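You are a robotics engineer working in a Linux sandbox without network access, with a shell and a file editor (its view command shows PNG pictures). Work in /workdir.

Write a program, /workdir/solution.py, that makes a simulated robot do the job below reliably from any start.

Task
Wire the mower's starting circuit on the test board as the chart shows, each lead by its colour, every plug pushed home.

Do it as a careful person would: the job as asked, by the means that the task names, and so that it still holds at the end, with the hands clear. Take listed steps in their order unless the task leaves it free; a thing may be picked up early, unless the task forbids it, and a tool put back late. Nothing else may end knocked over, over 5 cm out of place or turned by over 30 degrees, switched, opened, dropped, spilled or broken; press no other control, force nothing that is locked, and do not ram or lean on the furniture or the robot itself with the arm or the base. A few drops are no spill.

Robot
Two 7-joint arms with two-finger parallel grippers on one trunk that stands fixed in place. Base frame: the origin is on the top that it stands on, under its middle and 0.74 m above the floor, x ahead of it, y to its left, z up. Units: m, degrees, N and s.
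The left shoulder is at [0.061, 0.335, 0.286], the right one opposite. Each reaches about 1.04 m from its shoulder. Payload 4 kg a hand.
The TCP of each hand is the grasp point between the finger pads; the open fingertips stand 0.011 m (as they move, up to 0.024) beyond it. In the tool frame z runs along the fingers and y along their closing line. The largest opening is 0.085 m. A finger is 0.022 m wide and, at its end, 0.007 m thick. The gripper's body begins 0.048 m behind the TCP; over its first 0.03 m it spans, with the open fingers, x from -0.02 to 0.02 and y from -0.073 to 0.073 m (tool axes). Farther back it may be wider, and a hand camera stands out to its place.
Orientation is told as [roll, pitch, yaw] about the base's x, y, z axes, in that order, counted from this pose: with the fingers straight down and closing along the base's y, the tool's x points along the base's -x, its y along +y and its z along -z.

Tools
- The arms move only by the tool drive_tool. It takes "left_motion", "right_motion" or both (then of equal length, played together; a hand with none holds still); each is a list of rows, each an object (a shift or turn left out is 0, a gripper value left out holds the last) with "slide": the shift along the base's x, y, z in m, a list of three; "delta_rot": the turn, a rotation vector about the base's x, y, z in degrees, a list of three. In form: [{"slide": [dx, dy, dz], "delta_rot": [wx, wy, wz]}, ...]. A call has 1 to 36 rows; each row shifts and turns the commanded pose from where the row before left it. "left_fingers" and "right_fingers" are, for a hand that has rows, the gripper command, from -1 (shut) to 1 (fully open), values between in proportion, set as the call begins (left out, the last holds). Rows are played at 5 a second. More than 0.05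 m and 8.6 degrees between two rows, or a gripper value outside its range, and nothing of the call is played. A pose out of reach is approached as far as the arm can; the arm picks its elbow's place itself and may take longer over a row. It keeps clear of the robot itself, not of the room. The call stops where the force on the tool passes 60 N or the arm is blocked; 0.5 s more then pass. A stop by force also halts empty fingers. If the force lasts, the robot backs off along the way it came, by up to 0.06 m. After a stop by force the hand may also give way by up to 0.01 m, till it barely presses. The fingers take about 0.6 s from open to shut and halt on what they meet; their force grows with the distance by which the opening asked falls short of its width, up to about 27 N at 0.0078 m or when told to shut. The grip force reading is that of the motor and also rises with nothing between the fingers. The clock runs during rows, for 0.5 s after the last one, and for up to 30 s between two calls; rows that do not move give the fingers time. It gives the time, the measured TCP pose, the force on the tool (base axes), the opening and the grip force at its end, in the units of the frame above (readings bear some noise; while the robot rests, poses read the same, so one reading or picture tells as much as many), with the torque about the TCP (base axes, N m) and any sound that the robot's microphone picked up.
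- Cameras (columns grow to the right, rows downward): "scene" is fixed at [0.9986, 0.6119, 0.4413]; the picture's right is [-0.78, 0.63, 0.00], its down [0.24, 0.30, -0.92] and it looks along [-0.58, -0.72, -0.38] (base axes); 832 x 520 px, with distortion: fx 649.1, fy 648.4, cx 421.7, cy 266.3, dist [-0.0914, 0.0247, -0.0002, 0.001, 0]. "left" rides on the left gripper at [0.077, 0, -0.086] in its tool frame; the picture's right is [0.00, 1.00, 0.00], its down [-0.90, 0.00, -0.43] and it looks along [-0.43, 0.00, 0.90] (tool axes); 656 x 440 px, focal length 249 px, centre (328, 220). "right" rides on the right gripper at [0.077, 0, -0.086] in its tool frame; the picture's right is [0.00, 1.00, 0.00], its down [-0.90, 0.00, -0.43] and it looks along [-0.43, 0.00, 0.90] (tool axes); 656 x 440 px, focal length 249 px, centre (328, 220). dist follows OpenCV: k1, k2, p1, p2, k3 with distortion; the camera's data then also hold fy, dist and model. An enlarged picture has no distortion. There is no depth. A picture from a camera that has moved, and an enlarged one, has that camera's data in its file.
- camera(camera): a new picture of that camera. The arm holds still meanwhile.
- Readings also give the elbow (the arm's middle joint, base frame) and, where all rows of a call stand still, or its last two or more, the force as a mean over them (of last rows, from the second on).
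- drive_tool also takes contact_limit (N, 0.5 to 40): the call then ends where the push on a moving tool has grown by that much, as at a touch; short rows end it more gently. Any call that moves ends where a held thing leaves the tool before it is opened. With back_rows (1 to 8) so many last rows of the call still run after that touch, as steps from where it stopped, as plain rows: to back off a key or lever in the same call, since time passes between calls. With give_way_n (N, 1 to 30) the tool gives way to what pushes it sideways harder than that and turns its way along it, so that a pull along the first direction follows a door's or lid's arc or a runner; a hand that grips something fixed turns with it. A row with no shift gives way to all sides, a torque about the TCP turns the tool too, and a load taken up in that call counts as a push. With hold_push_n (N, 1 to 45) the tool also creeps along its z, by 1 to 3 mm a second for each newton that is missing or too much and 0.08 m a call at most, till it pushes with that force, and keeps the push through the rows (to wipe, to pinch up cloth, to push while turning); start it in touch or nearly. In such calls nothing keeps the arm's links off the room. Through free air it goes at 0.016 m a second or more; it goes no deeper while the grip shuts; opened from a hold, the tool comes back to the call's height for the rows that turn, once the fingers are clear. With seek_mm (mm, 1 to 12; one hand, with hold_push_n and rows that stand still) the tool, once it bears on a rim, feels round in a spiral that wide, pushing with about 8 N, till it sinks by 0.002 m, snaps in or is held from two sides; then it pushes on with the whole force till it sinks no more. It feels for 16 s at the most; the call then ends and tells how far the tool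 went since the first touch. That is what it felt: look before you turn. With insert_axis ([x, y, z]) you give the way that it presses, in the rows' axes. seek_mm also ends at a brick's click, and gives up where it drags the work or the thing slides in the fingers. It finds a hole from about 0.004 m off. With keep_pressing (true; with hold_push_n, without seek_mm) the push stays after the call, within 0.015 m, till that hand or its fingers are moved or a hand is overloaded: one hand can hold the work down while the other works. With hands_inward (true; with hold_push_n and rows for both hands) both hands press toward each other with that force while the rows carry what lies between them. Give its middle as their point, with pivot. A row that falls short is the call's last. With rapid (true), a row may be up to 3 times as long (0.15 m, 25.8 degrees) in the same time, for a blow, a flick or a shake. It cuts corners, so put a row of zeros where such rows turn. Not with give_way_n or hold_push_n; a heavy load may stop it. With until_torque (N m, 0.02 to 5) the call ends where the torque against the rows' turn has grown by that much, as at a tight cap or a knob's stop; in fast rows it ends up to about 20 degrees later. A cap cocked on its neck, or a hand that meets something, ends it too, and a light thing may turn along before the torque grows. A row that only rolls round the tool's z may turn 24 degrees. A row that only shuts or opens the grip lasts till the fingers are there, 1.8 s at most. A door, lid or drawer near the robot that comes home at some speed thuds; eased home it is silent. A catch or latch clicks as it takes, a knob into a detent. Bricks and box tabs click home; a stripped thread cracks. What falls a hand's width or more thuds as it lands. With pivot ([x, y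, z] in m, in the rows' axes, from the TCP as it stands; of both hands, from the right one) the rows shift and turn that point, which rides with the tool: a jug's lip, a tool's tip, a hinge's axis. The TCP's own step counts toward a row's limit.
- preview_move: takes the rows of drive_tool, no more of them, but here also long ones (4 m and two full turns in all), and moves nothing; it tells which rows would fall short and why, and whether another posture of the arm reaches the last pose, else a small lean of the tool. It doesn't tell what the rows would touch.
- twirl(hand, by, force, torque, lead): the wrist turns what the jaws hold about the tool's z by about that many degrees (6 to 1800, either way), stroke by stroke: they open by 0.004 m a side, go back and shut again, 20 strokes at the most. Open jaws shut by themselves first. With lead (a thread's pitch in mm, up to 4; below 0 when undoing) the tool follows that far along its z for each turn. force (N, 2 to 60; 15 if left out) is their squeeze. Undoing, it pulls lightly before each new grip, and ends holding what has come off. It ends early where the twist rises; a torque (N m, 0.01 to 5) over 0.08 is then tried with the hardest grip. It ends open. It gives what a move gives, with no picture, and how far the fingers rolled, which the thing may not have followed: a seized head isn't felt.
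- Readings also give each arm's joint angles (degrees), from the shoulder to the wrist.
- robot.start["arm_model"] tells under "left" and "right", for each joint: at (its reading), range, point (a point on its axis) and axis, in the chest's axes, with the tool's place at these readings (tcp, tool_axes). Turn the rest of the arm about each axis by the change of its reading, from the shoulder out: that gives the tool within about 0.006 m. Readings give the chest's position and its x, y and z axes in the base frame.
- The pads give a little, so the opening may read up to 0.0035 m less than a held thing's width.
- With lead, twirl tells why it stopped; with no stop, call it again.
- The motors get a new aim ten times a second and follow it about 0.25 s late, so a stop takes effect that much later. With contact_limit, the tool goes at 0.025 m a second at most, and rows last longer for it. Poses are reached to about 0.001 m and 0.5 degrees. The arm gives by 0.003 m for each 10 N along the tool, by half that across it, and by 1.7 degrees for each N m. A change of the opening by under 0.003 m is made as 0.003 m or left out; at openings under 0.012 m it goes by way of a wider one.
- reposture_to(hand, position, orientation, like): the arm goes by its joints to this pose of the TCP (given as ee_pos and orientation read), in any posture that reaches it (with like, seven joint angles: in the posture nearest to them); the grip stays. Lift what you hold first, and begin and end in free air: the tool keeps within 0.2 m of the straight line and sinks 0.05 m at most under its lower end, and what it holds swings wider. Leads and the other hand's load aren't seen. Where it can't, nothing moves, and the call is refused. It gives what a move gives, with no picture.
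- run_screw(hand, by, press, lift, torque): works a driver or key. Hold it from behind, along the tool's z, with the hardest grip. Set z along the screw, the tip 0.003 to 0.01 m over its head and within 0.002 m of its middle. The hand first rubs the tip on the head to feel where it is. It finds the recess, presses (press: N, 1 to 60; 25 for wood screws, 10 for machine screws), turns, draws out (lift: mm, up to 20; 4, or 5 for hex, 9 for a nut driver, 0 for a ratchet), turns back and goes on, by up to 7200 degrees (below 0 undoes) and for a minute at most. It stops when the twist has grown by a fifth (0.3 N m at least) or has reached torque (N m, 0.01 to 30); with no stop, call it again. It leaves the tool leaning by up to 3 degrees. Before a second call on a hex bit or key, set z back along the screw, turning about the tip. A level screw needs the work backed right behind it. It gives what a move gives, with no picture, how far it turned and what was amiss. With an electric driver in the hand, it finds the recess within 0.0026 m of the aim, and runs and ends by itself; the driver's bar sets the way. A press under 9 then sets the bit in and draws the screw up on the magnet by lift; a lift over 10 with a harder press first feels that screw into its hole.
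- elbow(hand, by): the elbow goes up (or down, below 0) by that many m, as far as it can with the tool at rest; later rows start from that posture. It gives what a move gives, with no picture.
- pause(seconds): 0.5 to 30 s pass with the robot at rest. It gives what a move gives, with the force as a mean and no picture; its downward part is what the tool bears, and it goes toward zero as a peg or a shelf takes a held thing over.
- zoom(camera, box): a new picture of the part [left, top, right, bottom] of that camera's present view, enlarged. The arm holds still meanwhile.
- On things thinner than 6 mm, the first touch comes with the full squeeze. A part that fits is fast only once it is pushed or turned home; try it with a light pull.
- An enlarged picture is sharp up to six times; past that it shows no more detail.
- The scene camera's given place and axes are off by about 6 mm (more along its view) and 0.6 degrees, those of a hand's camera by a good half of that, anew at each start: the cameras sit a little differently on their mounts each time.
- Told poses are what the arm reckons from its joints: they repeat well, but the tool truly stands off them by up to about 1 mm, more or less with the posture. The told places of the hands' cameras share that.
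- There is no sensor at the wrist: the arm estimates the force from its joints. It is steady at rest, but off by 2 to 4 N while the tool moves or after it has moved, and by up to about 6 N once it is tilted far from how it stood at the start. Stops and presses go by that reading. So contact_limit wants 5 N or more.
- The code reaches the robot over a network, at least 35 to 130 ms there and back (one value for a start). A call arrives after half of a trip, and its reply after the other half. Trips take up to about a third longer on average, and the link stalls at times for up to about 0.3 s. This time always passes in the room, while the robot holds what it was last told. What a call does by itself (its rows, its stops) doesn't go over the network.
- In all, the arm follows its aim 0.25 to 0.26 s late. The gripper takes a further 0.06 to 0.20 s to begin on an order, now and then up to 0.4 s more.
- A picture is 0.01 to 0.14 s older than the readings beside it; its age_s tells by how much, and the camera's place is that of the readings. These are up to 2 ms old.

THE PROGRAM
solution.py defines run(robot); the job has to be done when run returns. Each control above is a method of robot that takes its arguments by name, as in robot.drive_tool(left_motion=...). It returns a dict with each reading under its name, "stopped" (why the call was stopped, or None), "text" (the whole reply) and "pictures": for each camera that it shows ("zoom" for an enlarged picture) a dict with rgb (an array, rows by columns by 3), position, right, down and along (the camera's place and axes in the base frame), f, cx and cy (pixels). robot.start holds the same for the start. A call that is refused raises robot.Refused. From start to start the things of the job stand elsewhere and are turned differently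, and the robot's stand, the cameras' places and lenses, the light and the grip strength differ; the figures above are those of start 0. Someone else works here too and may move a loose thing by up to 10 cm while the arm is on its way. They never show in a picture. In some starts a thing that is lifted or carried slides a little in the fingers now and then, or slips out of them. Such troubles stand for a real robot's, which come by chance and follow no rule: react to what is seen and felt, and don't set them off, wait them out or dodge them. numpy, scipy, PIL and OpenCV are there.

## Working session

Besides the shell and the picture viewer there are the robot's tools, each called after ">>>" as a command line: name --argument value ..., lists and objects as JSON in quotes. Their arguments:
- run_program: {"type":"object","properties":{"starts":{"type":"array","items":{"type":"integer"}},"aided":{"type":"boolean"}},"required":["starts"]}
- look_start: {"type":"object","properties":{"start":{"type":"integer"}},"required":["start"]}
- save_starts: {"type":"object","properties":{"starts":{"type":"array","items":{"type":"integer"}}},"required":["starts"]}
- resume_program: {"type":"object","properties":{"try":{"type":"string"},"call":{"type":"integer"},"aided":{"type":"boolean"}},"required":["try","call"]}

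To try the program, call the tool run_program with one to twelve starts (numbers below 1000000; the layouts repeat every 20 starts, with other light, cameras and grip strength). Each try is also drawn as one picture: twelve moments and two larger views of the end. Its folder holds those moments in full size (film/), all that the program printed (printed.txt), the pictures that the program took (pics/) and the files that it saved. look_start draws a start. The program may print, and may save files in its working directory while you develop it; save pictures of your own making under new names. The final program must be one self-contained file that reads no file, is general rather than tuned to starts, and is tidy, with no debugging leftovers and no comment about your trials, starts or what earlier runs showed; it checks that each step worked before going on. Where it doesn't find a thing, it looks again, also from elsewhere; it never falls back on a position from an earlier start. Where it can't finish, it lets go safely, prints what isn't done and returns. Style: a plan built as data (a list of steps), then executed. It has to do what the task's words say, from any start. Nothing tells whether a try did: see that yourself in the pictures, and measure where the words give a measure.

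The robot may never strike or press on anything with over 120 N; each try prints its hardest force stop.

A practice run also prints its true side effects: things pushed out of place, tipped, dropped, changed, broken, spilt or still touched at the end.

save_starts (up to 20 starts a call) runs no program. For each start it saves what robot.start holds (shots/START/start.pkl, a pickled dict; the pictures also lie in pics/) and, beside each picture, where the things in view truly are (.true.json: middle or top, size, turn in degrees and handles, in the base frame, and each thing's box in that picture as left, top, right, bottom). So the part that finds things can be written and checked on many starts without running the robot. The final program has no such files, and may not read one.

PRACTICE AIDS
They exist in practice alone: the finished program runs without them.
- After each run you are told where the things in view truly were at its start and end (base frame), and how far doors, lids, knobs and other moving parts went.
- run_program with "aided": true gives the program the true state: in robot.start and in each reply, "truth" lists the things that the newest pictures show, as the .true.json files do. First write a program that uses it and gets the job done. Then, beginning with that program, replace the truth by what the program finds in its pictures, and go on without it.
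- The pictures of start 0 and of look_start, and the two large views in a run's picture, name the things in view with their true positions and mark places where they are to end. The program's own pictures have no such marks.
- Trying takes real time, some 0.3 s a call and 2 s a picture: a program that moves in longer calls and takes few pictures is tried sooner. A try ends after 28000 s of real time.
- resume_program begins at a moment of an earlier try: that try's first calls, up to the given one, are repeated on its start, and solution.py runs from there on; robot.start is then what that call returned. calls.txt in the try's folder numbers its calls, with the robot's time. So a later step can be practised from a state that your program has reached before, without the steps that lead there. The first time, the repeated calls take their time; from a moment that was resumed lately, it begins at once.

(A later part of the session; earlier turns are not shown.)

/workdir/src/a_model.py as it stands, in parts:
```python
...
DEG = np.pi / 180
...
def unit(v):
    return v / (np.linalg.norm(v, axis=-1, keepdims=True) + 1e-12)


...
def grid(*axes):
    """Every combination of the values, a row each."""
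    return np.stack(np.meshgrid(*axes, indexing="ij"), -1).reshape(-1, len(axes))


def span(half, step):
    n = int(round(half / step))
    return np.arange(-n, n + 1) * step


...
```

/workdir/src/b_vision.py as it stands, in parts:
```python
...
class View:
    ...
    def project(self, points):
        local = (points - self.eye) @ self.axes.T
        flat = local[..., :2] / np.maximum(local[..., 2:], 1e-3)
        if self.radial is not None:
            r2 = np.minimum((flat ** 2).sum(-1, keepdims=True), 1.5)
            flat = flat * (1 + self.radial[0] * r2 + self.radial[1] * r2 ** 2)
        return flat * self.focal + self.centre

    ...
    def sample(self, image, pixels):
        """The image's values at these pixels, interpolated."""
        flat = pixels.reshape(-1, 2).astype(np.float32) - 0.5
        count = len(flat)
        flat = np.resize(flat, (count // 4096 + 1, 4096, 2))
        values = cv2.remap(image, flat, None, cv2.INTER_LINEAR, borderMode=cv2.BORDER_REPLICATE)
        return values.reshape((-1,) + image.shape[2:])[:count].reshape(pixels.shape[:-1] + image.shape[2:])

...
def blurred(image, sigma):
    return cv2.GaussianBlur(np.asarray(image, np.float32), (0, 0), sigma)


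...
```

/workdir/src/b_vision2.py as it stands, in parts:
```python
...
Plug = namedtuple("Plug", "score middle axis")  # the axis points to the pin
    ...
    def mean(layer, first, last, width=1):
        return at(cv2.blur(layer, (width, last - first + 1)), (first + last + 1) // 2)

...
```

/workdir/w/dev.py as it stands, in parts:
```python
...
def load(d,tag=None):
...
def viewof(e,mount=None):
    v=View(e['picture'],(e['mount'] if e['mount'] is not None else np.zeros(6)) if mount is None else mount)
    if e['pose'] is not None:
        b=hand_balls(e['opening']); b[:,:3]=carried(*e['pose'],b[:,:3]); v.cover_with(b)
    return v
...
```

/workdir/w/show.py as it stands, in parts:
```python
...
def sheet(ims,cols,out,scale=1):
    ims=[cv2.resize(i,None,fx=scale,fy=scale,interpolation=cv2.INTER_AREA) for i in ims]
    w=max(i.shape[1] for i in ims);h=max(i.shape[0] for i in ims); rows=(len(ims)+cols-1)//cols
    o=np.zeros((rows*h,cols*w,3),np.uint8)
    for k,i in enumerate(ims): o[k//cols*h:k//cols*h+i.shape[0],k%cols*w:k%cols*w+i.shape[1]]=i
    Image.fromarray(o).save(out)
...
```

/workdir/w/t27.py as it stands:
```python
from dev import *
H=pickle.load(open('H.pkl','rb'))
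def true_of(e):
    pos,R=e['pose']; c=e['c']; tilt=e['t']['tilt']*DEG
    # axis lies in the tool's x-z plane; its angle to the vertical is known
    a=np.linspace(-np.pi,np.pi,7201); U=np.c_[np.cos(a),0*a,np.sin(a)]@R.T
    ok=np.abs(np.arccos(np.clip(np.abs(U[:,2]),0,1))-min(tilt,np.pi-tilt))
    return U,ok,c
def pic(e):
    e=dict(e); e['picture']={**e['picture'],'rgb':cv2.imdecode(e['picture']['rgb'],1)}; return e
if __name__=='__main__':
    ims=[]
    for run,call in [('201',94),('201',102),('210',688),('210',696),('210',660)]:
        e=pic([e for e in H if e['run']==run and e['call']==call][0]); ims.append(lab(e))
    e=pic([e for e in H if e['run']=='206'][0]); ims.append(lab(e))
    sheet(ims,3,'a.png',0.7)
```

View /workdir/w/a.png

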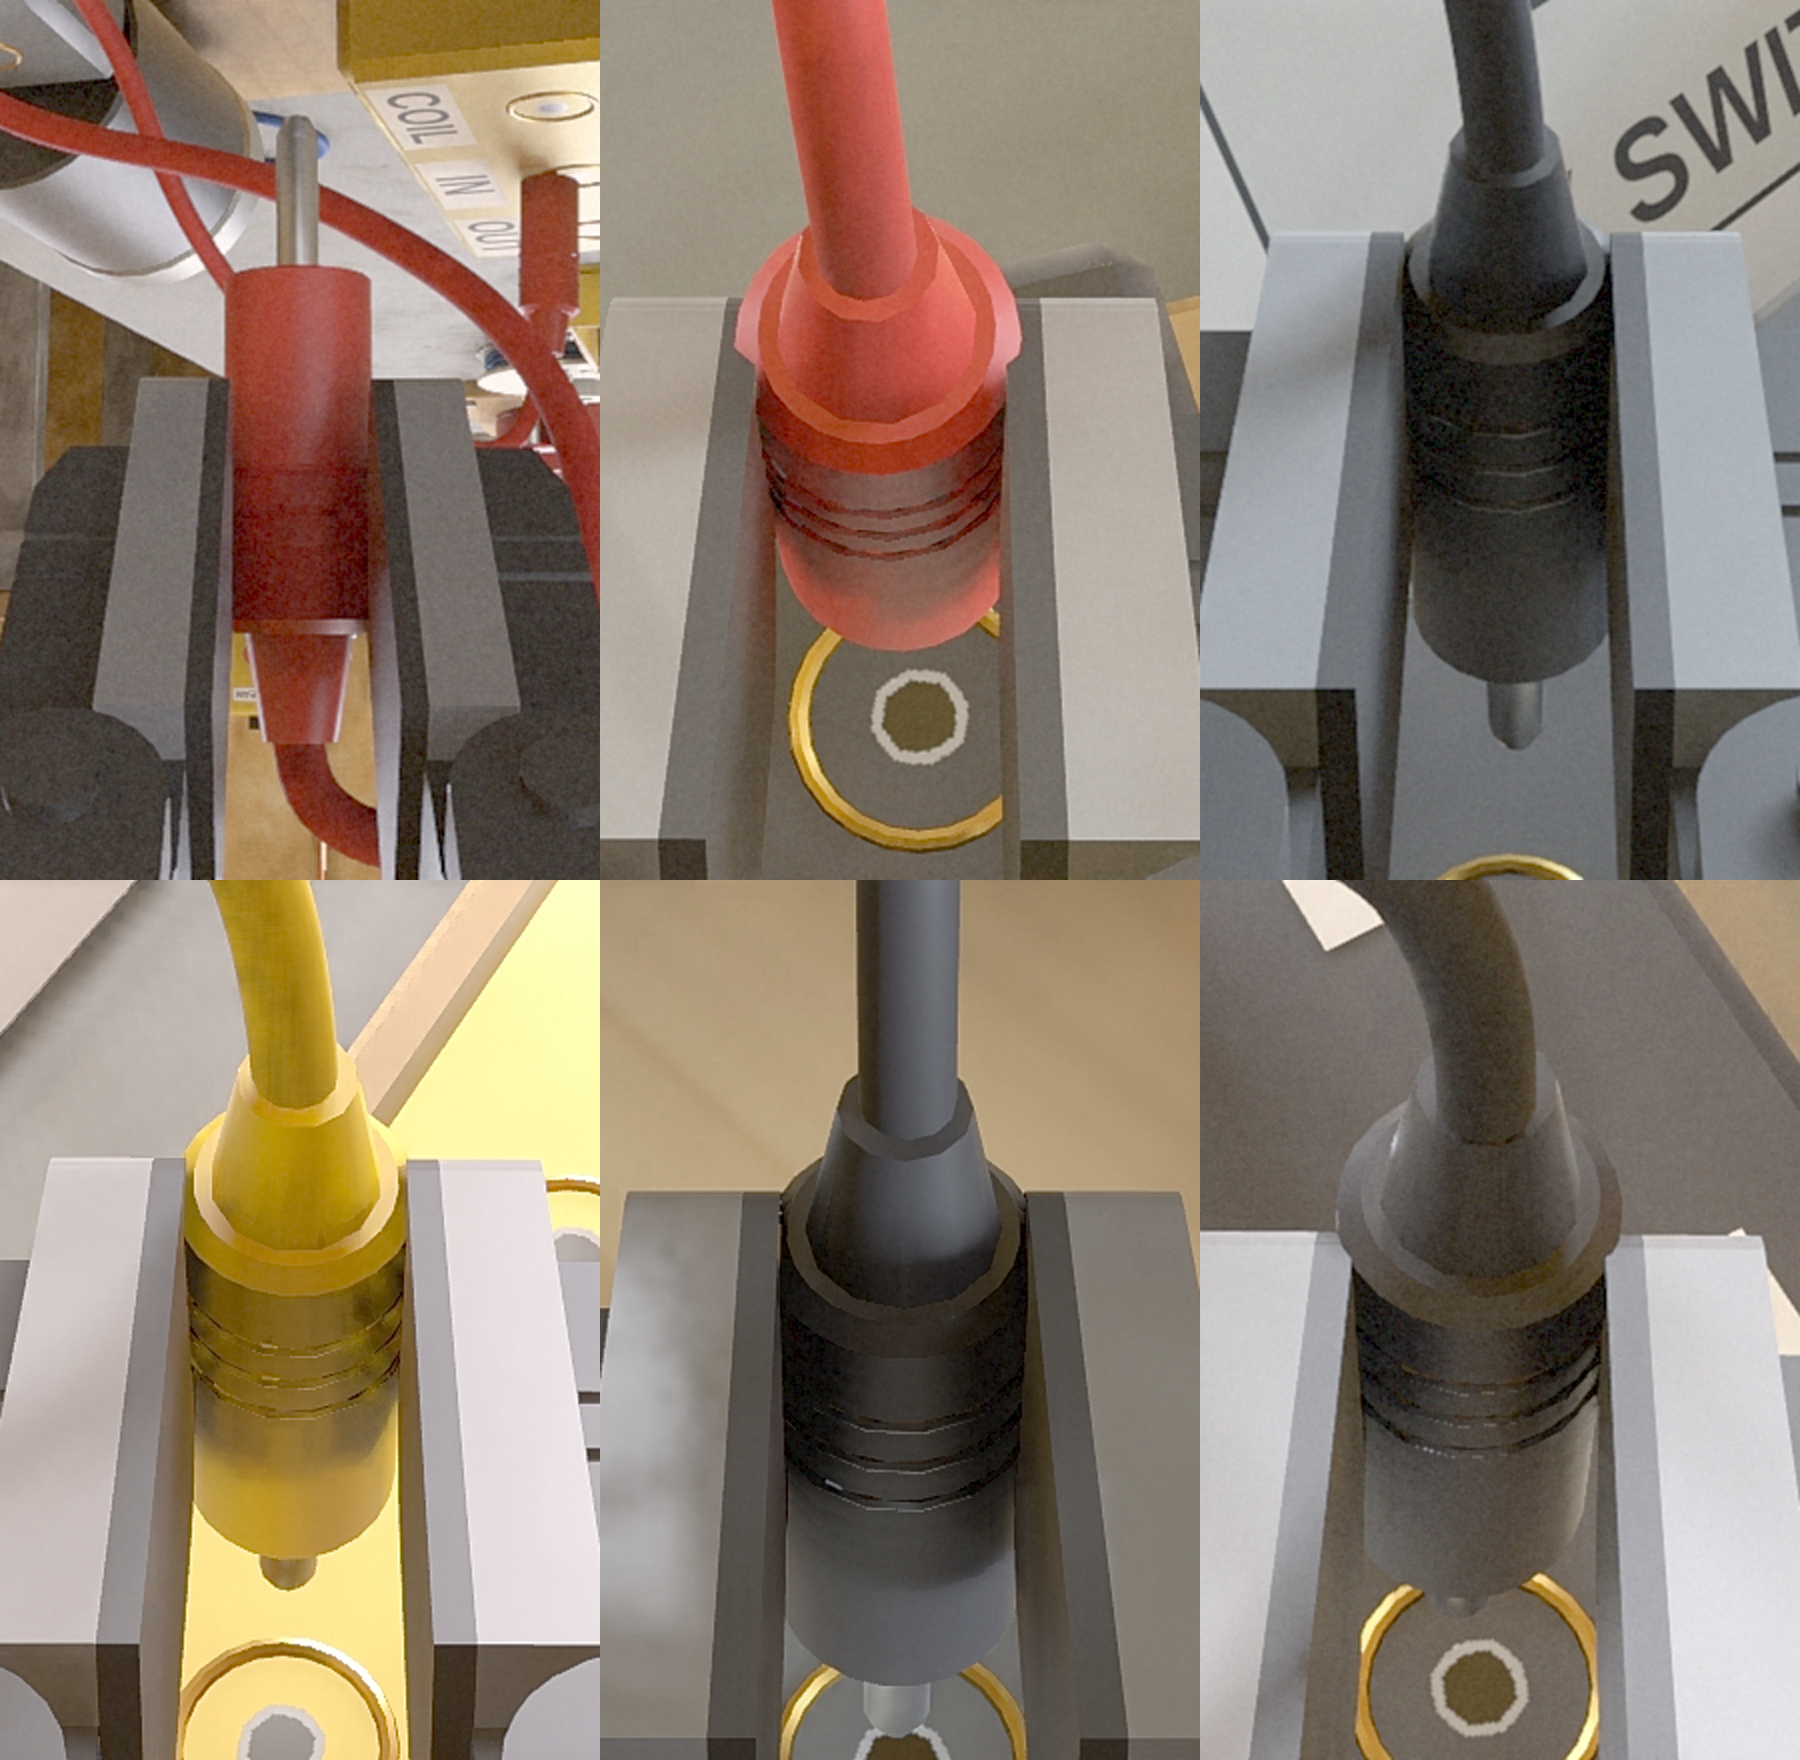

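```bash
cd /workdir/w; cat > held.py <<'E'
from t27 import *
PLUG_RINGS = np.array([  # the circles that show on a plug: how far along it, radius, weight
    (0.015, 0.0059, 3), (-0.001, 0.006, 0.7), (-0.004, 0.006, 0.7), (-0.007, 0.006, 0.7), (-0.012, 0.006, 1.5),
    (-0.013, 0.0048, 1), (-0.013, 0.004, 1), (-0.022, 0.0026, 1), (-0.022, 0.002, 0.5)])

def edge_maps(view, blur):
    image = blurred(np.log(view.rgb + 12), blur)
    gx, gy = (cv2.Sobel(image, -1, *o, scale=1/8) for o in ((1, 0), (0, 1)))
    return np.dstack([blurred(gx,1.0), blurred(gy,1.0)])

ANG=np.radians(np.linspace(-54,54,13))
def ring_points(view, middles, axes, side, rings=None):
    rings=PLUG_RINGS if rings is None else rings
    near = np.cross(axes, side); near *= np.sign((near*(view.eye-middles)).sum(-1))[:,None]
    along=np.repeat(rings[:,0],len(ANG)); r=np.repeat(rings[:,1],len(ANG)); a=np.tile(ANG,len(rings))
    return middles[:,None]+along[:,None]*axes[:,None]+(r*np.cos(a))[:,None]*near[:,None]+(r*np.sin(a))[:,None]*side

def ring_scores(view, G, middles, axes, side, normals=None, rings=None, s0=0.02):
    rings=PLUG_RINGS if rings is None else rings
    px=view.project(ring_points(view,middles,axes,side,rings)).reshape(len(middles),len(rings),len(ANG),2)
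    t=unit(np.gradient(px,axis=2))
    g=view.sample(np.ascontiguousarray(G[...,:3]),px)*t[...,1:]-view.sample(np.ascontiguousarray(G[...,3:]),px)*t[...,:1]
    s=np.linalg.norm(g,axis=-1)
    return (s/(s+s0)).mean(-1)

def truth_candidates(e):
    pos,R=e['pose']; tilt=e['t']['tilt']*DEG
    a=np.linspace(0,np.pi,3601); U=np.c_[np.cos(a),0*a,np.sin(a)]
    U=np.r_[U,-U]@R.T
    miss=np.abs(np.arccos(np.clip(-U[:,2],-1,1))-tilt)
    i=[k for k in range(len(U)) if miss[k]<=miss[k-1] and miss[k]<=miss[(k+1)%len(U)] and miss[k]<miss.min()+0.02]
    U=U[i]
    if e['t']['tilt']>45: U=U[(U@R[:,2])>-0.3] if ((U@R[:,2])>-0.3).any() else U
    return [(e['c']-0.004*u,u) for u in U]
def grip(e):
    R=e['pose'][1]; return round(np.degrees(np.arcsin(-R[2,2]))), 0 if R[2,0]<0 else 180
def search(view,G,m,u,side,half=(0.005,0.004,15*DEG),step=(0.0025,0.0002,0.6*DEG),rings=None):
    rings=PLUG_RINGS if rings is None else rings
    sight=m-view.eye; sight=unit(sight-side*(sight@side)); perp=np.cross(side,sight)
    X=grid(*[span(h,s) for h,s in zip(half,step)])
    M=m+X[:,:1]*sight+X[:,1:2]*perp; A=u*np.cos(X[:,2:])+np.cross(side,u)*np.sin(X[:,2:])
    S=np.concatenate([ring_scores(view,G,M[i:i+2000],A[i:i+2000],side,rings=rings)@rings[:,2]/rings[:,2].sum() for i in range(0,len(X),2000)])
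    k=S.argmax(); return M[k],A[k],S[k],X,S
def drawr(im,view,m,u,side,col=(0,255,0)):
    for p in view.project(ring_points(view,m[None],u[None],side))[0]: cv2.circle(im,(int((p[0]-.5)*16),int((p[1]-.5)*16)),10,col,-1,cv2.LINE_AA,4)
if __name__=='__main__':
    ims=[]
    for run,call in [('209',808),('208',440),('201',1382),('204',193),('201',1262),('207',876)]:
        e=pic([e for e in H if e['run']==run and e['call']==call][0]); v=viewof(e); G=edge_maps(v,0.8); side=e['pose'][1][:,1]
        C=truth_candidates(e); m,u=C[0]; u=unit(np.mean([c[1] for c in C],0)); m=m-side*((m-e['pose'][0])@side)
        t=time.time(); m,u,s,X,S=search(v,G,m,u,side); m,u,s,X,S=search(v,G,m,u,side,(0.003,0.0003,1.2*DEG),(0.0005,0.00005,0.2*DEG))
        print(run,call,round(s,2),time.time()-t,np.round((m+0.004*u-e['c'])@e['pose'][1]*1000,1),np.degrees(np.arccos(-u[2])).round(1),e['t']['tilt'])
        im=e['picture']['rgb'].astype(np.float32); im=(255*(im/im.max())**0.55).astype(np.uint8); drawr(im,v,m,u,side)
        ims.append(cv2.resize(im[:,178:478],None,fx=2,fy=2,interpolation=cv2.INTER_CUBIC))
    sheet(ims,3,'a.png',0.9)
E
python3 held.py
```

```text
209 808 0.83 0.31865501403808594 [-0.1 -0.4  1. ] 9.4 1
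208 440 0.79 0.2594892978668213 [-0.1  0.2 -2.9] 14.4 1
201 1382 0.8 0.270916223526001 [ 2.4 -0.5 -0.8] 0.2 2
204 193 0.82 0.2553112506866455 [-4.4 -0.5  4.1] 1.8 1
201 1262 0.67 0.2502315044403076 [ 4.6  0.2 -2.9] 7.6 10
207 876 0.73 0.23285627365112305 [2.8 0.4 1.3] 14.2 8
```

View /workdir/w/a.png

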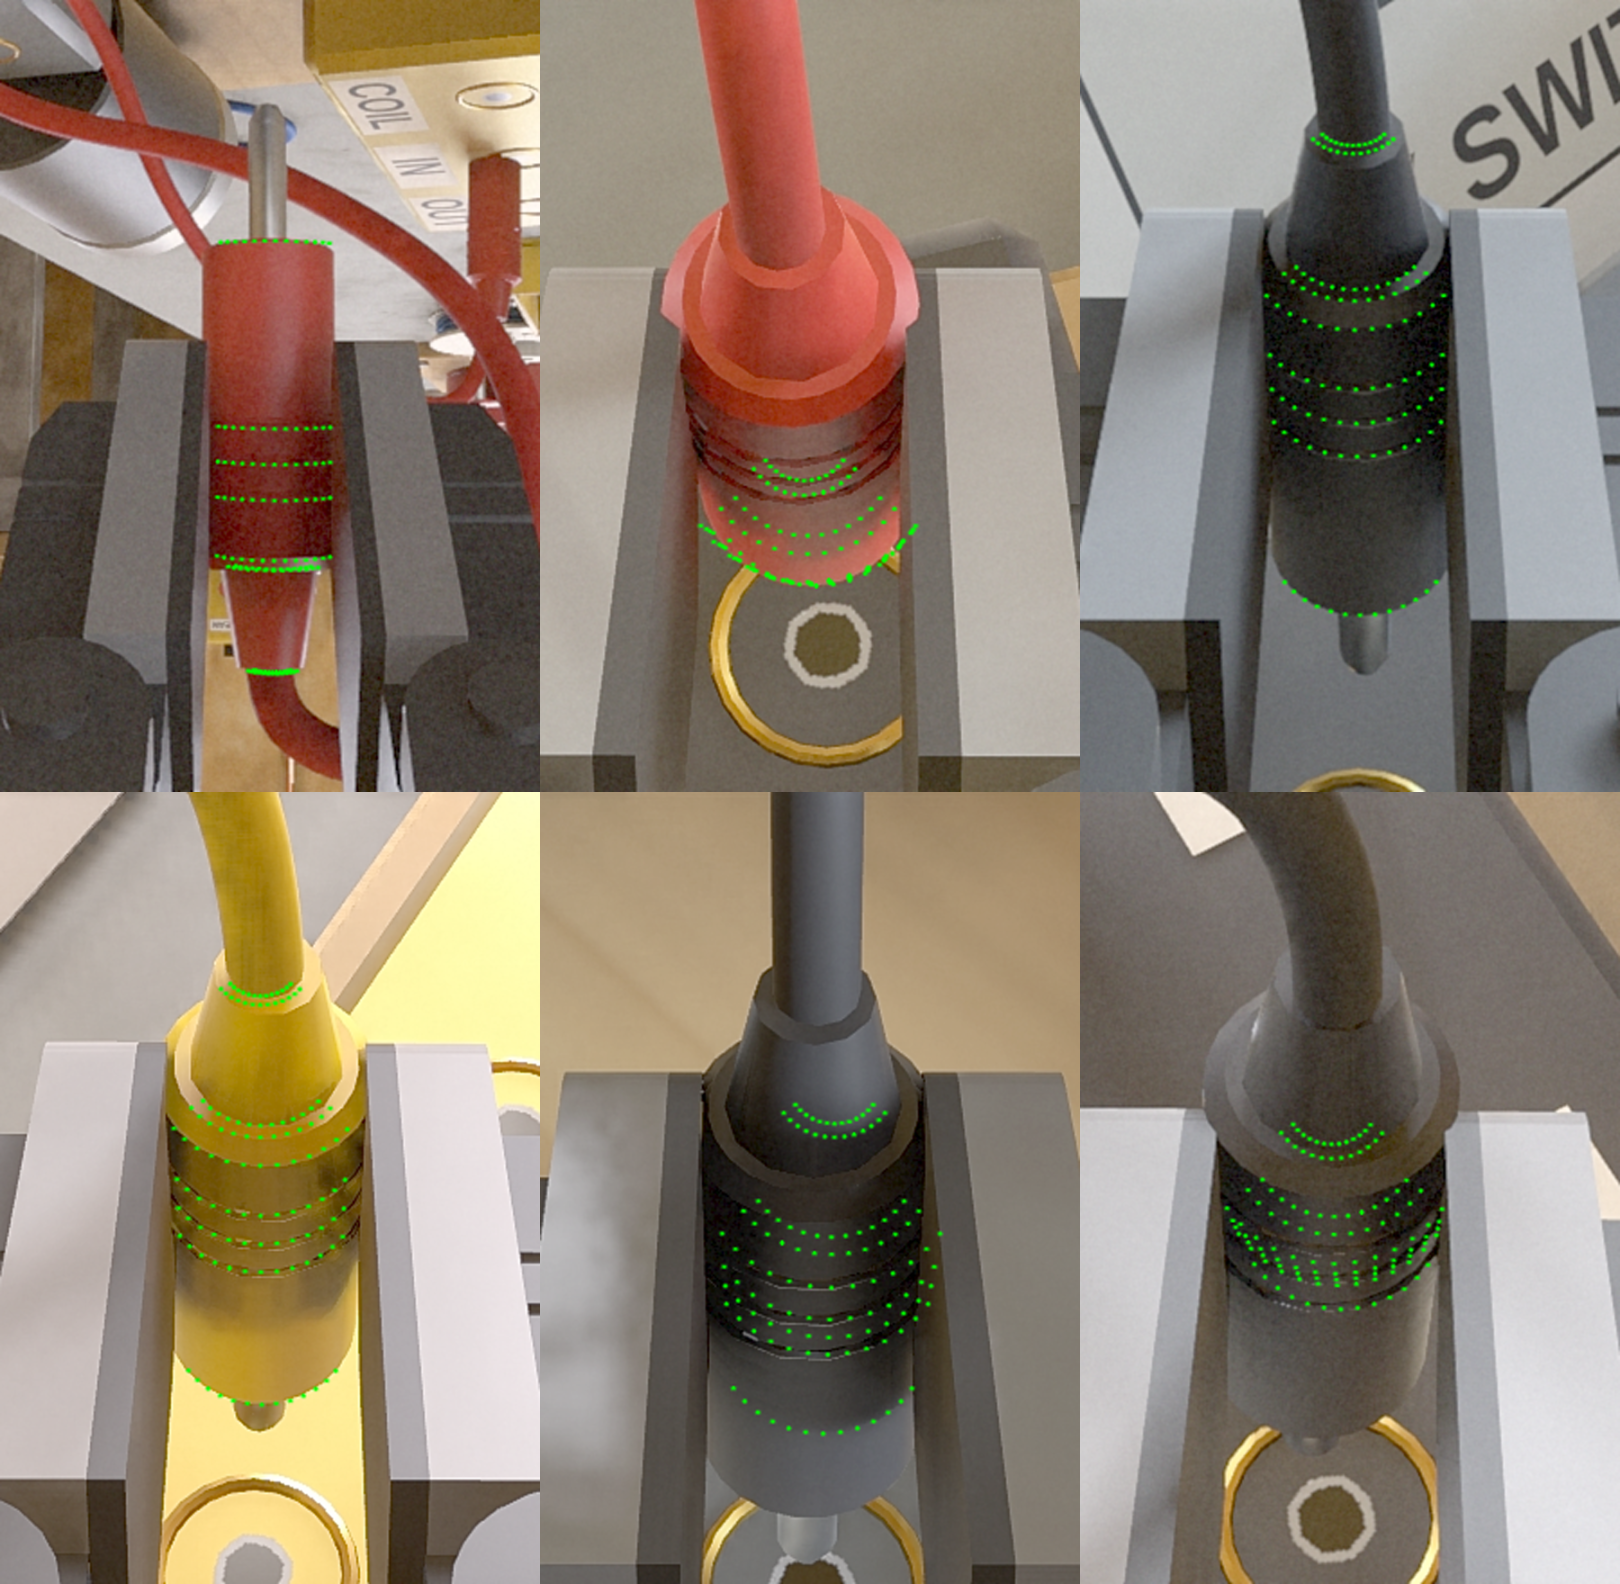

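```bash
cd /workdir/w; cat > held.py <<'E'
from t27 import *
PLUG_RINGS = np.array([  # the circles that show on a plug: how far along it, radius, weight
    (0.015, 0.0059, 3), (-0.001, 0.006, 0.7), (-0.004, 0.006, 0.7), (-0.007, 0.006, 0.7), (-0.012, 0.006, 1.5),
    (-0.013, 0.0048, 1), (-0.013, 0.004, 1), (-0.022, 0.003, 1), (-0.022, 0.0022, 0.5),
    (0.003,0.006,-1),(0.007,0.006,-1),(0.011,0.006,-1),(-0.0095,0.006,-1),(-0.016,0.0037,-1),(-0.019,0.0033,-1)])

def edge_maps(view, blur):
    image = blurred(np.log(view.rgb + 12), blur)
    return [cv2.Sobel(image, -1, *o, scale=1/8) for o in ((1, 0), (0, 1))]

ANG=np.radians(np.linspace(-54,54,21))
def ring_points(view, middles, axes, side, rings=None):
    rings=PLUG_RINGS if rings is None else rings
    near = np.cross(axes, side); near *= np.sign((near*(view.eye-middles)).sum(-1))[:,None]
    along=np.repeat(rings[:,0],len(ANG)); r=np.repeat(rings[:,1],len(ANG)); a=np.tile(ANG,len(rings))
    return middles[:,None]+along[:,None]*axes[:,None]+(r*np.cos(a))[:,None]*near[:,None]+(r*np.sin(a))[:,None]*side

def ring_scores(view, G, middles, axes, side, rings=None, s0=0.03):
    rings=PLUG_RINGS if rings is None else rings
    px=view.project(ring_points(view,middles,axes,side,rings)).reshape(len(middles),len(rings),len(ANG),2)
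    t=unit(np.gradient(px,axis=2))
    g=view.sample(G[0],px)*t[...,1:]-view.sample(G[1],px)*t[...,:1]
    s=np.linalg.norm(g.reshape(g.shape[:2]+(3,-1,3)).mean(3),axis=-1)
    return (s/(s+s0)).mean(-1)

def truth_candidates(e):
    pos,R=e['pose']; tilt=e['t']['tilt']*DEG
    a=np.linspace(0,np.pi,3601); U=np.c_[np.cos(a),0*a,np.sin(a)]
    U=np.r_[U,-U]@R.T
    miss=np.abs(np.arccos(np.clip(-U[:,2],-1,1))-tilt)
    i=np.nonzero((miss<=np.roll(miss,1))&(miss<=np.roll(miss,-1))&(miss<miss.min()+0.02))[0]
    U=U[i]
    if e['t']['tilt']>45: U=U[[np.argmax(U@R[:,2])]]
    return [(e['c']-0.004*u,u) for u in U]
def grip(e):
    R=e['pose'][1]; return round(np.degrees(np.arcsin(-R[2,2]))), 0 if R[2,0]<0 else 180
def search(view,G,m,u,side,half,step,rings=None):
    rings=PLUG_RINGS if rings is None else rings
    sight=m-view.eye; sight=unit(sight-side*(sight@side)); perp=np.cross(side,sight)
    X=grid(*[span(h,s) for h,s in zip(half,step)])
    M=m+X[:,:1]*sight+X[:,1:2]*perp+X[:,3:]*side; A=u*np.cos(X[:,2:3])+np.cross(side,u)*np.sin(X[:,2:3])
    S=np.concatenate([ring_scores(view,G,M[i:i+2000],A[i:i+2000],side,rings=rings)@rings[:,2]/10 for i in range(0,len(X),2000)])
    k=S.argmax(); return M[k],A[k],S[k],X,S
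def drawr(im,view,m,u,side,col=(0,255,0)):
    for p in view.project(ring_points(view,m[None],u[None],side,PLUG_RINGS[PLUG_RINGS[:,2]>0]))[0][::2]: cv2.circle(im,(int((p[0]-.5)*16),int((p[1]-.5)*16)),10,col,-1,cv2.LINE_AA,4)
if __name__=='__main__':
    D=[]
    for e in H[::3]:
        if 2<e['t']['tilt']<45: continue
        e=pic(e); v=viewof(e); G=edge_maps(v,0.8); side=e['pose'][1][:,1]
        C=truth_candidates(e); m,u=C[0]; u=unit(np.mean([c[1] for c in C],0)); m=m-side*((m-e['pose'][0])@side)
        D.append([e,v,G,side,m,u,m,u])
    print(len(D))
    for it in range(3):
        for d in D:
            e,v,G,side,m,u=d[:6]
            m,u,s,_,_=search(v,G,m,u,side,(0,0.0018,3*DEG,0.0008),(1,0.00015,0.5*DEG,0.0004))
            m,u,s,_,_=search(v,G,m,u,side,(0,0.00015,.5*DEG,0.0003),(1,0.00005,0.17*DEG,0.00015)); d[6:]=m,u
        for k in range(9):
            cand=PLUG_RINGS[k]+grid(span(0.0015,0.0001),span(0.0006 if k>4 else 0,0.0001),[0])
            S=np.mean([ring_scores(d[1],d[2],d[6][None],d[7][None],d[3],cand)[0] for d in D],0)
            PLUG_RINGS[k]=cand[S.argmax()]; print(k,np.round(cand[S.argmax()]*1000,2)[:2],S.max().round(2),end='; ')
        print()
    cand=grid(np.arange(-0.0125,0.017,0.0002),[0.006],[0]); S=np.mean([ring_scores(d[1],d[2],d[6][None],d[7][None],d[3],cand)[0] for d in D],0)
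    print([(round(c*1000,1),round(float(s),2)) for c,s in zip(cand[:,0],S)])
    E=np.array([np.r_[(d[6]-d[4])@d[0]['pose'][1]*1000,np.cross(d[5],d[7])@d[3]/DEG] for d in D]); print(E.mean(0),E.std(0))
E
time python3 held.py
```

```text
117
0 [15.   5.9] 0.81; 1 [-1.  6.] 0.69; 2 [-4.  6.] 0.69; 3 [-7.  6.] 0.7; 4 [-12.1   6. ] 0.73; 5 [-13.1   4.9] 0.68; 6 [-13.   4.] 0.67; 7 [-21.    2.6] 0.61; 8 [-21.    2.6] 0.61; 
0 [15.   5.9] 0.81; 1 [-1.  6.] 0.69; 2 [-4.  6.] 0.69; 3 [-7.  6.] 0.7; 4 [-12.1   6. ] 0.73; 5 [-13.1   4.9] 0.7; 6 [-13.   4.] 0.68; 7 [-21.    2.6] 0.66; 8 [-21.    2.6] 0.66; 
0 [15.   5.9] 0.81; 1 [-1.  6.] 0.69; 2 [-4.  6.] 0.69; 3 [-7.  6.] 0.7; 4 [-12.1   6. ] 0.73; 5 [-13.1   4.9] 0.7; 6 [-13.   4.] 0.68; 7 [-21.    2.6] 0.66; 8 [-21.    2.6] 0.66; 
[(-12.5, 0.62), (-12.3, 0.71), (-12.1, 0.73), (-11.9, 0.66), (-11.7, 0.52), (-11.5, 0.41), (-11.3, 0.37), (-11.1, 0.35), (-10.9, 0.34), (-10.7, 0.35), (-10.5, 0.36), (-10.3, 0.36), (-10.1, 0.36), (-9.9, 0.35), (-9.7, 0.35), (-9.5, 0.33), (-9.3, 0.35), (-9.1, 0.35), (-8.9, 0.34), (-8.7, 0.36), (-8.5, 0.38), (-8.3, 0.42), (-8.1, 0.49), (-7.9, 0.55), (-7.7, 0.62), (-7.5, 0.62), (-7.3, 0.62), (-7.1, 0.67), (-6.9, 0.69), (-6.7, 0.64), (-6.5, 0.63), (-6.3, 0.56), (-6.1, 0.47), (-5.9, 0.43), (-5.7, 0.41), (-5.5, 0.4), (-5.3, 0.43), (-5.1, 0.48), (-4.9, 0.56), (-4.7, 0.63), (-4.5, 0.64), (-4.3, 0.6), (-4.1, 0.66), (-3.9, 0.68), (-3.7, 0.63), (-3.5, 0.63), (-3.3, 0.57), (-3.1, 0.48), (-2.9, 0.42), (-2.7, 0.41), (-2.5, 0.43), (-2.3, 0.45), (-2.1, 0.5), (-1.9, 0.57), (-1.7, 0.65), (-1.5, 0.66), (-1.3, 0.6), (-1.1, 0.65), (-0.9, 0.69), (-0.7, 0.66), (-0.5, 0.64), (-0.3, 0.61), (-0.1, 0.52), (0.1, 0.48), (0.3, 0.45), (0.5, 0.42), (0.7, 0.4), (0.9, 0.39), (1.1, 0.38), (1.3, 0.37), (1.5, 0.36), (1.7, 0.37), (1.9, 0.37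), (2.1, 0.37), (2.3, 0.37), (2.5, 0.39), (2.7, 0.38), (2.9, 0.36), (3.1, 0.37), (3.3, 0.38), (3.5, 0.38), (3.7, 0.38), (3.9, 0.38), (4.1, 0.38), (4.3, 0.38), (4.5, 0.39), (4.7, 0.39), (4.9, 0.4), (5.1, 0.4), (5.3, 0.41), (5.5, 0.41), (5.7, 0.42), (5.9, 0.42), (6.1, 0.42), (6.3, 0.43), (6.5, 0.43), (6.7, 0.43), (6.9, 0.42), (7.1, 0.41), (7.3, 0.43), (7.5, 0.43), (7.7, 0.43), (7.9, 0.44), (8.1, 0.45), (8.3, 0.45), (8.5, 0.46), (8.7, 0.45), (8.9, 0.44), (9.1, 0.42), (9.3, 0.41), (9.5, 0.41), (9.7, 0.4), (9.9, 0.38), (10.1, 0.36), (10.3, 0.36), (10.5, 0.36), (10.7, 0.36), (10.9, 0.36), (11.1, 0.36), (11.3, 0.38), (11.5, 0.38), (11.7, 0.38), (11.9, 0.37), (12.1, 0.37), (12.3, 0.36), (12.5, 0.35), (12.7, 0.36), (12.9, 0.36), (13.1, 0.36), (13.3, 0.37), (13.5, 0.39), (13.7, 0.43), (13.9, 0.48), (14.1, 0.55), (14.3, 0.64), (14.5, 0.73), (14.7, 0.78), (14.9, 0.79), (15.1, 0.75), (15.3, 0.64), (15.5, 0.54), (15.7, 0.45), (15.9, 0.4), (16.1, 0.36), (16.3, 0.33), (16.5, 0.31), (16.7, 0.3), (16.9, 0.28)]
[ 0.0889 -0.0004  0.0602  0.1114] [0.6626 0.5793 0.4842 1.5778]
real	0m37.864s
user	0m34.826s
sys	0m4.375s
```

```bash
cd /workdir/w; cat > held2.py <<'E'
from held import *
PLUG_RINGS = np.array([  # circles round a plug's axis: how far along, radius, and how sure an edge is to show there
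    (0.015, 0.0059, 3), (-0.001, 0.006, 0.7), (-0.004, 0.006, 0.7), (-0.007, 0.006, 0.7), (-0.012, 0.006, 1.5),
    (-0.013, 0.005, 1), (-0.013, 0.004, 1), (-0.021, 0.0027, 1), (-0.021, 0.002, 0.5),
    (0.003, 0.006, -1), (0.007, 0.006, -1), (0.011, 0.006, -1), (-0.0098, 0.006, -1), (-0.0157, 0.0036, -1), (-0.0183, 0.0031, -1)])

def fit_held(view, expected, side, W=(0.003,0.003,12*DEG,0.001), pw=0.03):
    """The plug between the fingers, which close along side, as its rings show near the expected one; with a score."""
    image = blurred(np.log(view.rgb + 12), 0.8)
    slopes = [cv2.Sobel(image, -1, *order, scale=1 / 8) for order in ((0, 1), (1, 0))]
    near = np.cross(expected.axis, side)
    near *= np.sign(near @ (view.eye - expected.middle))
    sight = unit(np.cross(side, np.cross(expected.middle - view.eye, side)))
    frame, arc = np.array([sight, np.cross(side, sight), side]), np.radians(np.linspace(-54, 54, 21))
    along, radius, weights = PLUG_RINGS.T[..., None]

    def plugs(x):
        cos, sin = np.cos(x[:, 3:]), np.sin(x[:, 3:])
        return expected.middle + x[:, :3] @ frame, cos * expected.axis + sin * near, cos * near - sin * expected.axis

    def scores(x):
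        middles, axes, nears = (part[:, None, None] for part in plugs(x))
        pixels = view.project(middles + along[..., None] * axes + (radius * np.cos(arc))[..., None] * nears
                              + (radius * np.sin(arc))[..., None] * side)
        tangent = unit(np.gradient(pixels, axis=2))
        slope = view.sample(slopes[0], pixels) * tangent[..., :1] - view.sample(slopes[1], pixels) * tangent[..., 1:]
        edges = np.linalg.norm(slope.reshape(len(x), -1, 3, 7, 3).mean(3), axis=-1)
        return (edges / (edges + 0.03) * weights).sum((1, 2)) / 15

    def best(x):
        score = np.concatenate([scores(some) for some in np.array_split(x, len(x) // 1000 + 1)])
        i = np.argmax(score - pw * np.log1p((x / [0.0015, 0.0025, 0.0008, 6 * DEG]) ** 2).sum(1))
        return x[i], score[i]

    x, _ = best(grid(span(0.004, 0.004), span(0.006, 0.0002), [0], span(18 * DEG, 0.75 * DEG)))
    for size in (1, 0.5, 0.25):
        x, score = best(x + size * grid(span(0.003, 0.001), span(0.0003, 0.0001), span(0.0008, 0.0004), span(1.5 * DEG, 0.5 * DEG)))
    return Plug(score, *(part[0] for part in plugs(x[None])[:2]))

if __name__=='__main__':
    rnd=np.random.default_rng(int(sys.argv[1])); out=[]; t0=time.time()
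    big=len(sys.argv)>2
    for k,e in list(enumerate(H))[int(sys.argv[1])%2::2]:
        e=pic(e); v=viewof(e); pos,R=e['pose']; side=R[:,1]
        C=truth_candidates(e); m,u=C[0]; u=unit(np.mean([c[1] for c in C],0)) if e['t']['tilt']<45 else u; m=m-side*((m-pos)@side)
        w=np.cross(side,u); th=rnd.normal()*(5 if big else 3)*DEG
        ex=Plug(0,m+rnd.normal()*0.001*w+(rnd.uniform(-.005,.005) if big else rnd.normal()*0.001)*u,u*np.cos(th)+w*np.sin(th))
        p=fit_held(v,ex,side)
        errs=[((p.middle+0.029*p.axis-cm-0.029*cu), np.cross(cu,p.axis)@side/DEG,cu) for cm,cu in C]
        tip,da,cu=min(errs,key=lambda x:abs(x[1]))
        out.append((k,np.array([tip@cu,tip@np.cross(side,cu),tip@side])*1000,da,p,ex,(u@v.axes[2]),e['colour']))
    pickle.dump(out,open(f'held_{sys.argv[1]}.pkl','wb')); print((time.time()-t0)/len(out))
E
cat > held3.py <<'E'
from held import *
out=sum([pickle.load(open(f'held_{i}.pkl','rb')) for i in sys.argv[1:]],[])
for name,S in (('cord side',[o for o in out if (o[3].axis@H[o[0]]['pose'][1][:,0])<0]),('pin side',[o for o in out if (o[3].axis@H[o[0]]['pose'][1][:,0])>=0])):
    E=np.abs([np.r_[o[1],o[2]] for o in S]); print(name,len(S)); print(np.percentile(E,[50,75,90,97,100],axis=0).round(1)); print('score',np.percentile([o[3].score for o in S],[0,3,10,50]).round(2))
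    for o in S:
        if abs(o[1][0])>3 or abs(o[1][1])>(2.5 if name=='cord side' else 6) or o[3].score<0.5: e=H[o[0]]; print(o[0],e['run'],e['call'],o[6],grip(e),e['t']['tilt'],o[1].round(1),round(o[2],1),round(o[3].score,2))
E
python3 held2.py 0 & python3 held2.py 1; wait; python3 held3.py 0 1
```

```text
0.7286734112485528
0.7349981491222132
cord side 353
[[ 0.7  0.7  0.4  0.6]
 [ 1.5  1.4  0.8  1.4]
 [ 2.2  4.4  1.1  7.7]
 [ 3.5  9.   1.7 16.4]
 [ 5.3 13.3  3.3 28.8]]
score [0.64 0.78 0.93 1.16]
16 201 1013 blue (65, 0) 86 [-3.9 11.  -1. ] 19.1 0.84
20 201 1156 black (53, 0) 89 [3.1 0.1 0.3] -0.5 1.27
24 201 1344 black (37, 180) 1 [  2.2 -10.7   0.4] -10.5 1.01
30 204 92 yellow (59, 0) 90 [ 2.7  3.6 -0.5] 8.8 1.11
60 204 1057 black (29, 180) 25 [-1.5  4.1 -0.3] 7.7 0.85
108 206 544 red (23, 180) 2 [ 2.  -8.6  0.6] -13.8 1.0
118 206 927 red (52, 180) 36 [-1.6 -9.1 -0.9] -15.9 0.77
150 207 127 yellow (65, 0) 88 [-0.5  7.5  0.5] 14.9 0.93
170 207 678 blue (55, 180) 18 [-1.3 -6.8  0.2] -5.7 0.71
172 207 741 black (30, 180) 1 [ 0.4 -6.1 -1.6] -8.1 0.98
180 207 975 black (24, 180) 10 [-1.1 -4.  -0.6] -7.3 0.93
196 208 440 red (37, 180) 1 [ 1.2 -5.5 -0.2] -4.3 0.89
234 208 1363 black (38, 180) 23 [-1.2  6.1 -0.6] 17.2 0.86
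238 209 269 yellow (59, 0) 90 [ 3.7  0.8 -1. ] -1.6 1.23
240 209 285 yellow (14, 180) 17 [ 4.5 -4.8 -0.1] -9.6 0.94
242 209 298 yellow (11, 180) 20 [ 4.4 -8.4  0.4] -14.5 1.02
244 209 308 yellow (13, 180) 20 [ 3.   4.7 -0.2] 19.4 0.92
250 209 354 yellow (14, 180) 21 [ 5.3 -5.4  0.4] -10.6 1.05
266 209 1137 blue (65, 0) 90 [-0.7  7.5 -0.3] 16.0 0.93
272 209 1401 black (30, 180) 2 [ 3.2 -1.   0.4] -3.7 0.98
310 210 736 black (42, 180) 32 [-1.7 10.6  1.4] 28.8 0.75
312 210 825 black (23, 180) 0 [ 2.5 -3.   0.6] 1.7 0.94
314 210 837 black (48, 180) 29 [ -3.  -13.3  -0.2] -16.9 0.94
318 210 988 black (27, 180) 7 [ 1.8 -8.1  0.9] -13.1 1.1
332 212 438 red (37, 180) 1 [  1.5 -10.2  -1. ] -13.0 1.01
334 212 526 red (37, 180) 1 [  1.1 -10.7  -0.5] -8.1 0.91
350 214 98 yellow (30, 180) 1 [ 1.6 -7.9  0.3] -12.1 0.98
374 214 1183 black (59, 0) 90 [ 0.1  7.6 -0.3] 13.0 0.78
390 215 112 yellow (23, 180) 1 [-0.7  2.6 -0.5] -0.7 1.15
398 215 434 yellow (53, 0) 90 [ 0.3  3.1 -0.8] 7.4 0.95
406 215 636 red (30, 180) 2 [-1.5  3.1  0.5] 1.8 1.13
408 215 714 red (68, 0) 92 [-1.7  2.8  0.7] 1.2 1.15
410 215 728 red (17, 180) 2 [-3.2  1.8  0.1] 2.1 1.16
412 215 823 red (60, 0) 90 [ 0.7  2.9 -0.4] 0.4 1.29
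414 215 837 red (29, 180) 1 [-0.6  3.3 -0.4] 0.8 1.18
428 215 1252 black (30, 180) 2 [-2.4  2.7  0.8] 1.1 1.07
39 204 300 yellow (47, 180) 28 [ 0.1  3.7 -0.1] 13.9 0.85
53 204 823 black (30, 180) 1 [ 1.8 -2.8 -0.8] -4.5 1.04
61 204 1062 black (25, 180) 21 [ 0.6 -5.8  0.6] 7.0 0.98
91 205 798 black (47, 180) 25 [-2.   8.3  0. ] 17.6 0.72
97 205 999 black (28, 180) 12 [ 0.5 -3.4 -0.5] -4.1 1.18
127 206 1219 red (47, 180) 24 [ 2.   4.4 -0.3] 10.8 0.95
145 206 1692 black (51, 180) 42 [ 1.5 10.1  0.2] 23.1 0.78
173 207 773 black (50, 180) 35 [-0.5  6.1 -0.1] 16.8 0.83
175 207 868 black (60, 0) 90 [-3.9 -0.7 -0.4] 0.9 1.0
177 207 885 black (51, 180) 30 [ 2.1 -7.2  1.1] -20.0 0.71
183 207 993 black (25, 180) 13 [-1.7 -4.8  0.3] -7.0 0.97
185 207 1004 black (30, 180) 18 [-2.2 -9.3  0.3] -17.4 0.92
201 208 608 red (54, 0) 72 [-1.6 -6.   0.4] -15.2 0.93
203 208 642 red (37, 180) 6 [ 3.5 -8.9 -0.2] -5.6 1.11
207 208 727 red (23, 180) 8 [ 4.3  1.6 -0.4] 2.7 1.25
231 208 1298 blue (54, 180) 12 [-0.4  4.7 -0.1] 2.0 0.94
249 209 348 yellow (13, 180) 21 [ 4.1 -6.4  0.4] -11.4 1.04
263 209 977 blue (64, 0) 90 [-3.5 -1.7 -0.5] -7.1 0.85
273 209 1408 black (42, 180) 19 [-1.9 -3.5 -1.3] 4.4 0.87
287 210 159 yellow (65, 0) 90 [-3.7 12.1  0.1] 13.3 0.91
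309 210 731 black (49, 180) 38 [-1.1 -9.1  0.6] -20.6 0.72
367 214 947 blue (54, 0) 71 [-4.7 -0.1  0.7] 8.1 0.64
381 214 1425 black (40, 180) 30 [ 1.8  7.3 -2. ] 14.4 0.79
389 215 104 yellow (67, 0) 90 [-1.2  3.1  0.2] 1.5 1.11
403 215 561 red (30, 180) 1 [0.3 2.6 0.5] -0.2 1.25
413 215 831 red (30, 180) 1 [1.1 3.3 0.1] -0.5 1.21
427 215 1244 black (62, 0) 90 [0.3 3.4 0.2] 0.5 1.2
429 215 1260 black (40, 180) 17 [-1.9  2.8  0.3] 1.3 1.23
pin side 105
[[ 1.2  1.1  0.5  1.6]
 [ 4.   2.7  0.9  3.2]
 [ 4.9  4.2  1.3  7.5]
 [ 5.5  8.4  1.9 12.2]
 [ 5.9 10.5  3.  21.2]]
score [0.59 0.72 0.78 1.15]
12 201 905 blue (53, 180) 80 [ 4.2 10.5 -0.2] 16.6 0.76
78 205 461 blue (61, 180) 84 [ 4.1  8.3 -0. ] 16.4 0.94
80 205 518 blue (70, 180) 90 [ 4.8  0.6 -0.5] 2.0 0.9
82 205 576 blue (71, 180) 90 [ 4.4 -5.4 -0.7] -8.4 0.88
84 205 634 blue (70, 180) 90 [ 4.5 -0.9 -0.8] 0.9 0.93
86 205 690 blue (70, 180) 89 [ 4.7 -1.1 -0.3] 2.3 0.87
88 205 749 blue (71, 180) 90 [ 4.6  1.7 -0.9] 3.6 1.0
174 207 822 black (58, 180) 72 [ 3.3 -2.5  0.3] -4.1 0.89
294 210 312 blue (49, 180) 90 [-0.2  6.4  0.9] 10.6 1.04
296 210 355 blue (70, 180) 90 [ 4.9 -5.2  0.3] -7.2 0.93
298 210 412 blue (68, 180) 91 [ 5.9  3.2 -0.1] 0.6 0.91
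302 210 541 blue (71, 180) 90 [ 4.4 -2.7 -0.6] -0.2 0.8
304 210 596 blue (70, 180) 88 [ 4.9  1.1 -0.5] 4.2 0.93
366 214 918 blue (48, 180) 88 [-5.9 -1.4 -1.6] -3.2 0.72
368 214 979 blue (59, 180) 72 [ 5.   1.4 -0.7] 1.1 0.92
384 214 1625 black (45, 180) 85 [ 4.9  2.4 -2.2] 1.2 0.85
420 215 1035 blue (56, 180) 78 [ 4.  -0.4 -0.1] -1.6 0.78
422 215 1087 blue (46, 180) 78 [ 3.1  1.4 -0.2] 0.5 0.76
426 215 1214 blue (51, 180) 80 [4.5 4.  0.8] 6.3 0.87
446 217 447 blue (89, 180) 90 [ 3.3 -3.   0.1] -0.6 0.83
448 217 499 blue (90, 180) 90 [ 2.3 -9.1  1.4] -9.6 0.85
452 217 604 blue (89, 180) 90 [ 3.4 -3.3  0.6] -0.5 0.77
15 201 982 blue (47, 180) 77 [ 3.6  8.7 -0.1] 12.4 0.7
67 205 239 yellow (89, 180) 91 [ 3.4 -3.7 -1.2] -2.1 0.85
79 205 489 blue (71, 180) 90 [ 5.3 -2.1 -0.9] -6.5 0.93
81 205 546 blue (70, 180) 90 [ 1.1  7.2 -1.2] 21.2 0.85
83 205 605 blue (69, 180) 90 [-5.   5.1 -1. ] 3.7 0.72
85 205 662 blue (70, 180) 90 [ 4.2 -0.8 -0.9] 0.9 0.88
87 205 720 blue (70, 180) 90 [ 5.5 -0.1 -0.9] -2.3 0.83
227 208 1191 blue (55, 180) 77 [5.4 4.  0. ] 9.0 0.9
237 209 204 yellow (50, 180) 80 [ 4.5  0.7 -0.6] 1.6 0.74
297 210 383 blue (68, 180) 90 [-5.5  4.3  0.4] 6.1 0.83
299 210 458 blue (70, 180) 90 [ 5.2  1.3 -0.1] 3.0 0.78
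303 210 568 blue (71, 180) 90 [ 5.8 -0.9  0.4] -4.6 0.86
315 210 907 black (59, 180) 75 [ 4.6 -8.4  1.1] -7.0 1.0
365 214 882 blue (65, 180) 87 [5.4 0.2 0.7] 4.9 0.94
401 215 509 red (70, 180) 90 [ 3.   3.6 -0.5] 7.7 0.8
411 215 793 red (41, 0) 0 [ 3.  -3.8 -0.5] -1.0 1.29
419 215 1009 blue (50, 180) 77 [3.1 3.1 0.3] 1.9 0.82
421 215 1061 blue (56, 180) 80 [ 3.3 -1.5 -0.2] -5.1 0.81
423 215 1128 blue (59, 180) 79 [ 3.9 -3.4  0. ] -8.7 0.9
425 215 1188 blue (45, 180) 78 [3.4 2.  0.2] 1.9 0.8
```

```bash
cd /workdir/w; cat > held4.py <<'E'
from held2 import *
out={o[0]:o for i in (0,1) for o in pickle.load(open(f'held_{i}.pkl','rb'))}
ims=[]
for k in map(int,sys.argv[1:]):
    o=out[k]; e=pic(H[k]); v=viewof(e); im=e['picture']['rgb'].astype(np.float32); im=(255*(im/im.max())**0.55).astype(np.uint8)
    drawr(im,v,o[3].middle,o[3].axis,e['pose'][1][:,1]); im=cv2.resize(im[:,200:456],None,fx=1.4,fy=1.4,interpolation=cv2.INTER_CUBIC); cv2.putText(im,f"{k} {o[3].score:.2f}",(5,20),0,.7,(0,255,0),2); ims.append(im)
sheet(ims,5,'a.png',1)
E
python3 held4.py 24 108 172 196 332 350 16 150 287 84
```

```text
(no output)
```

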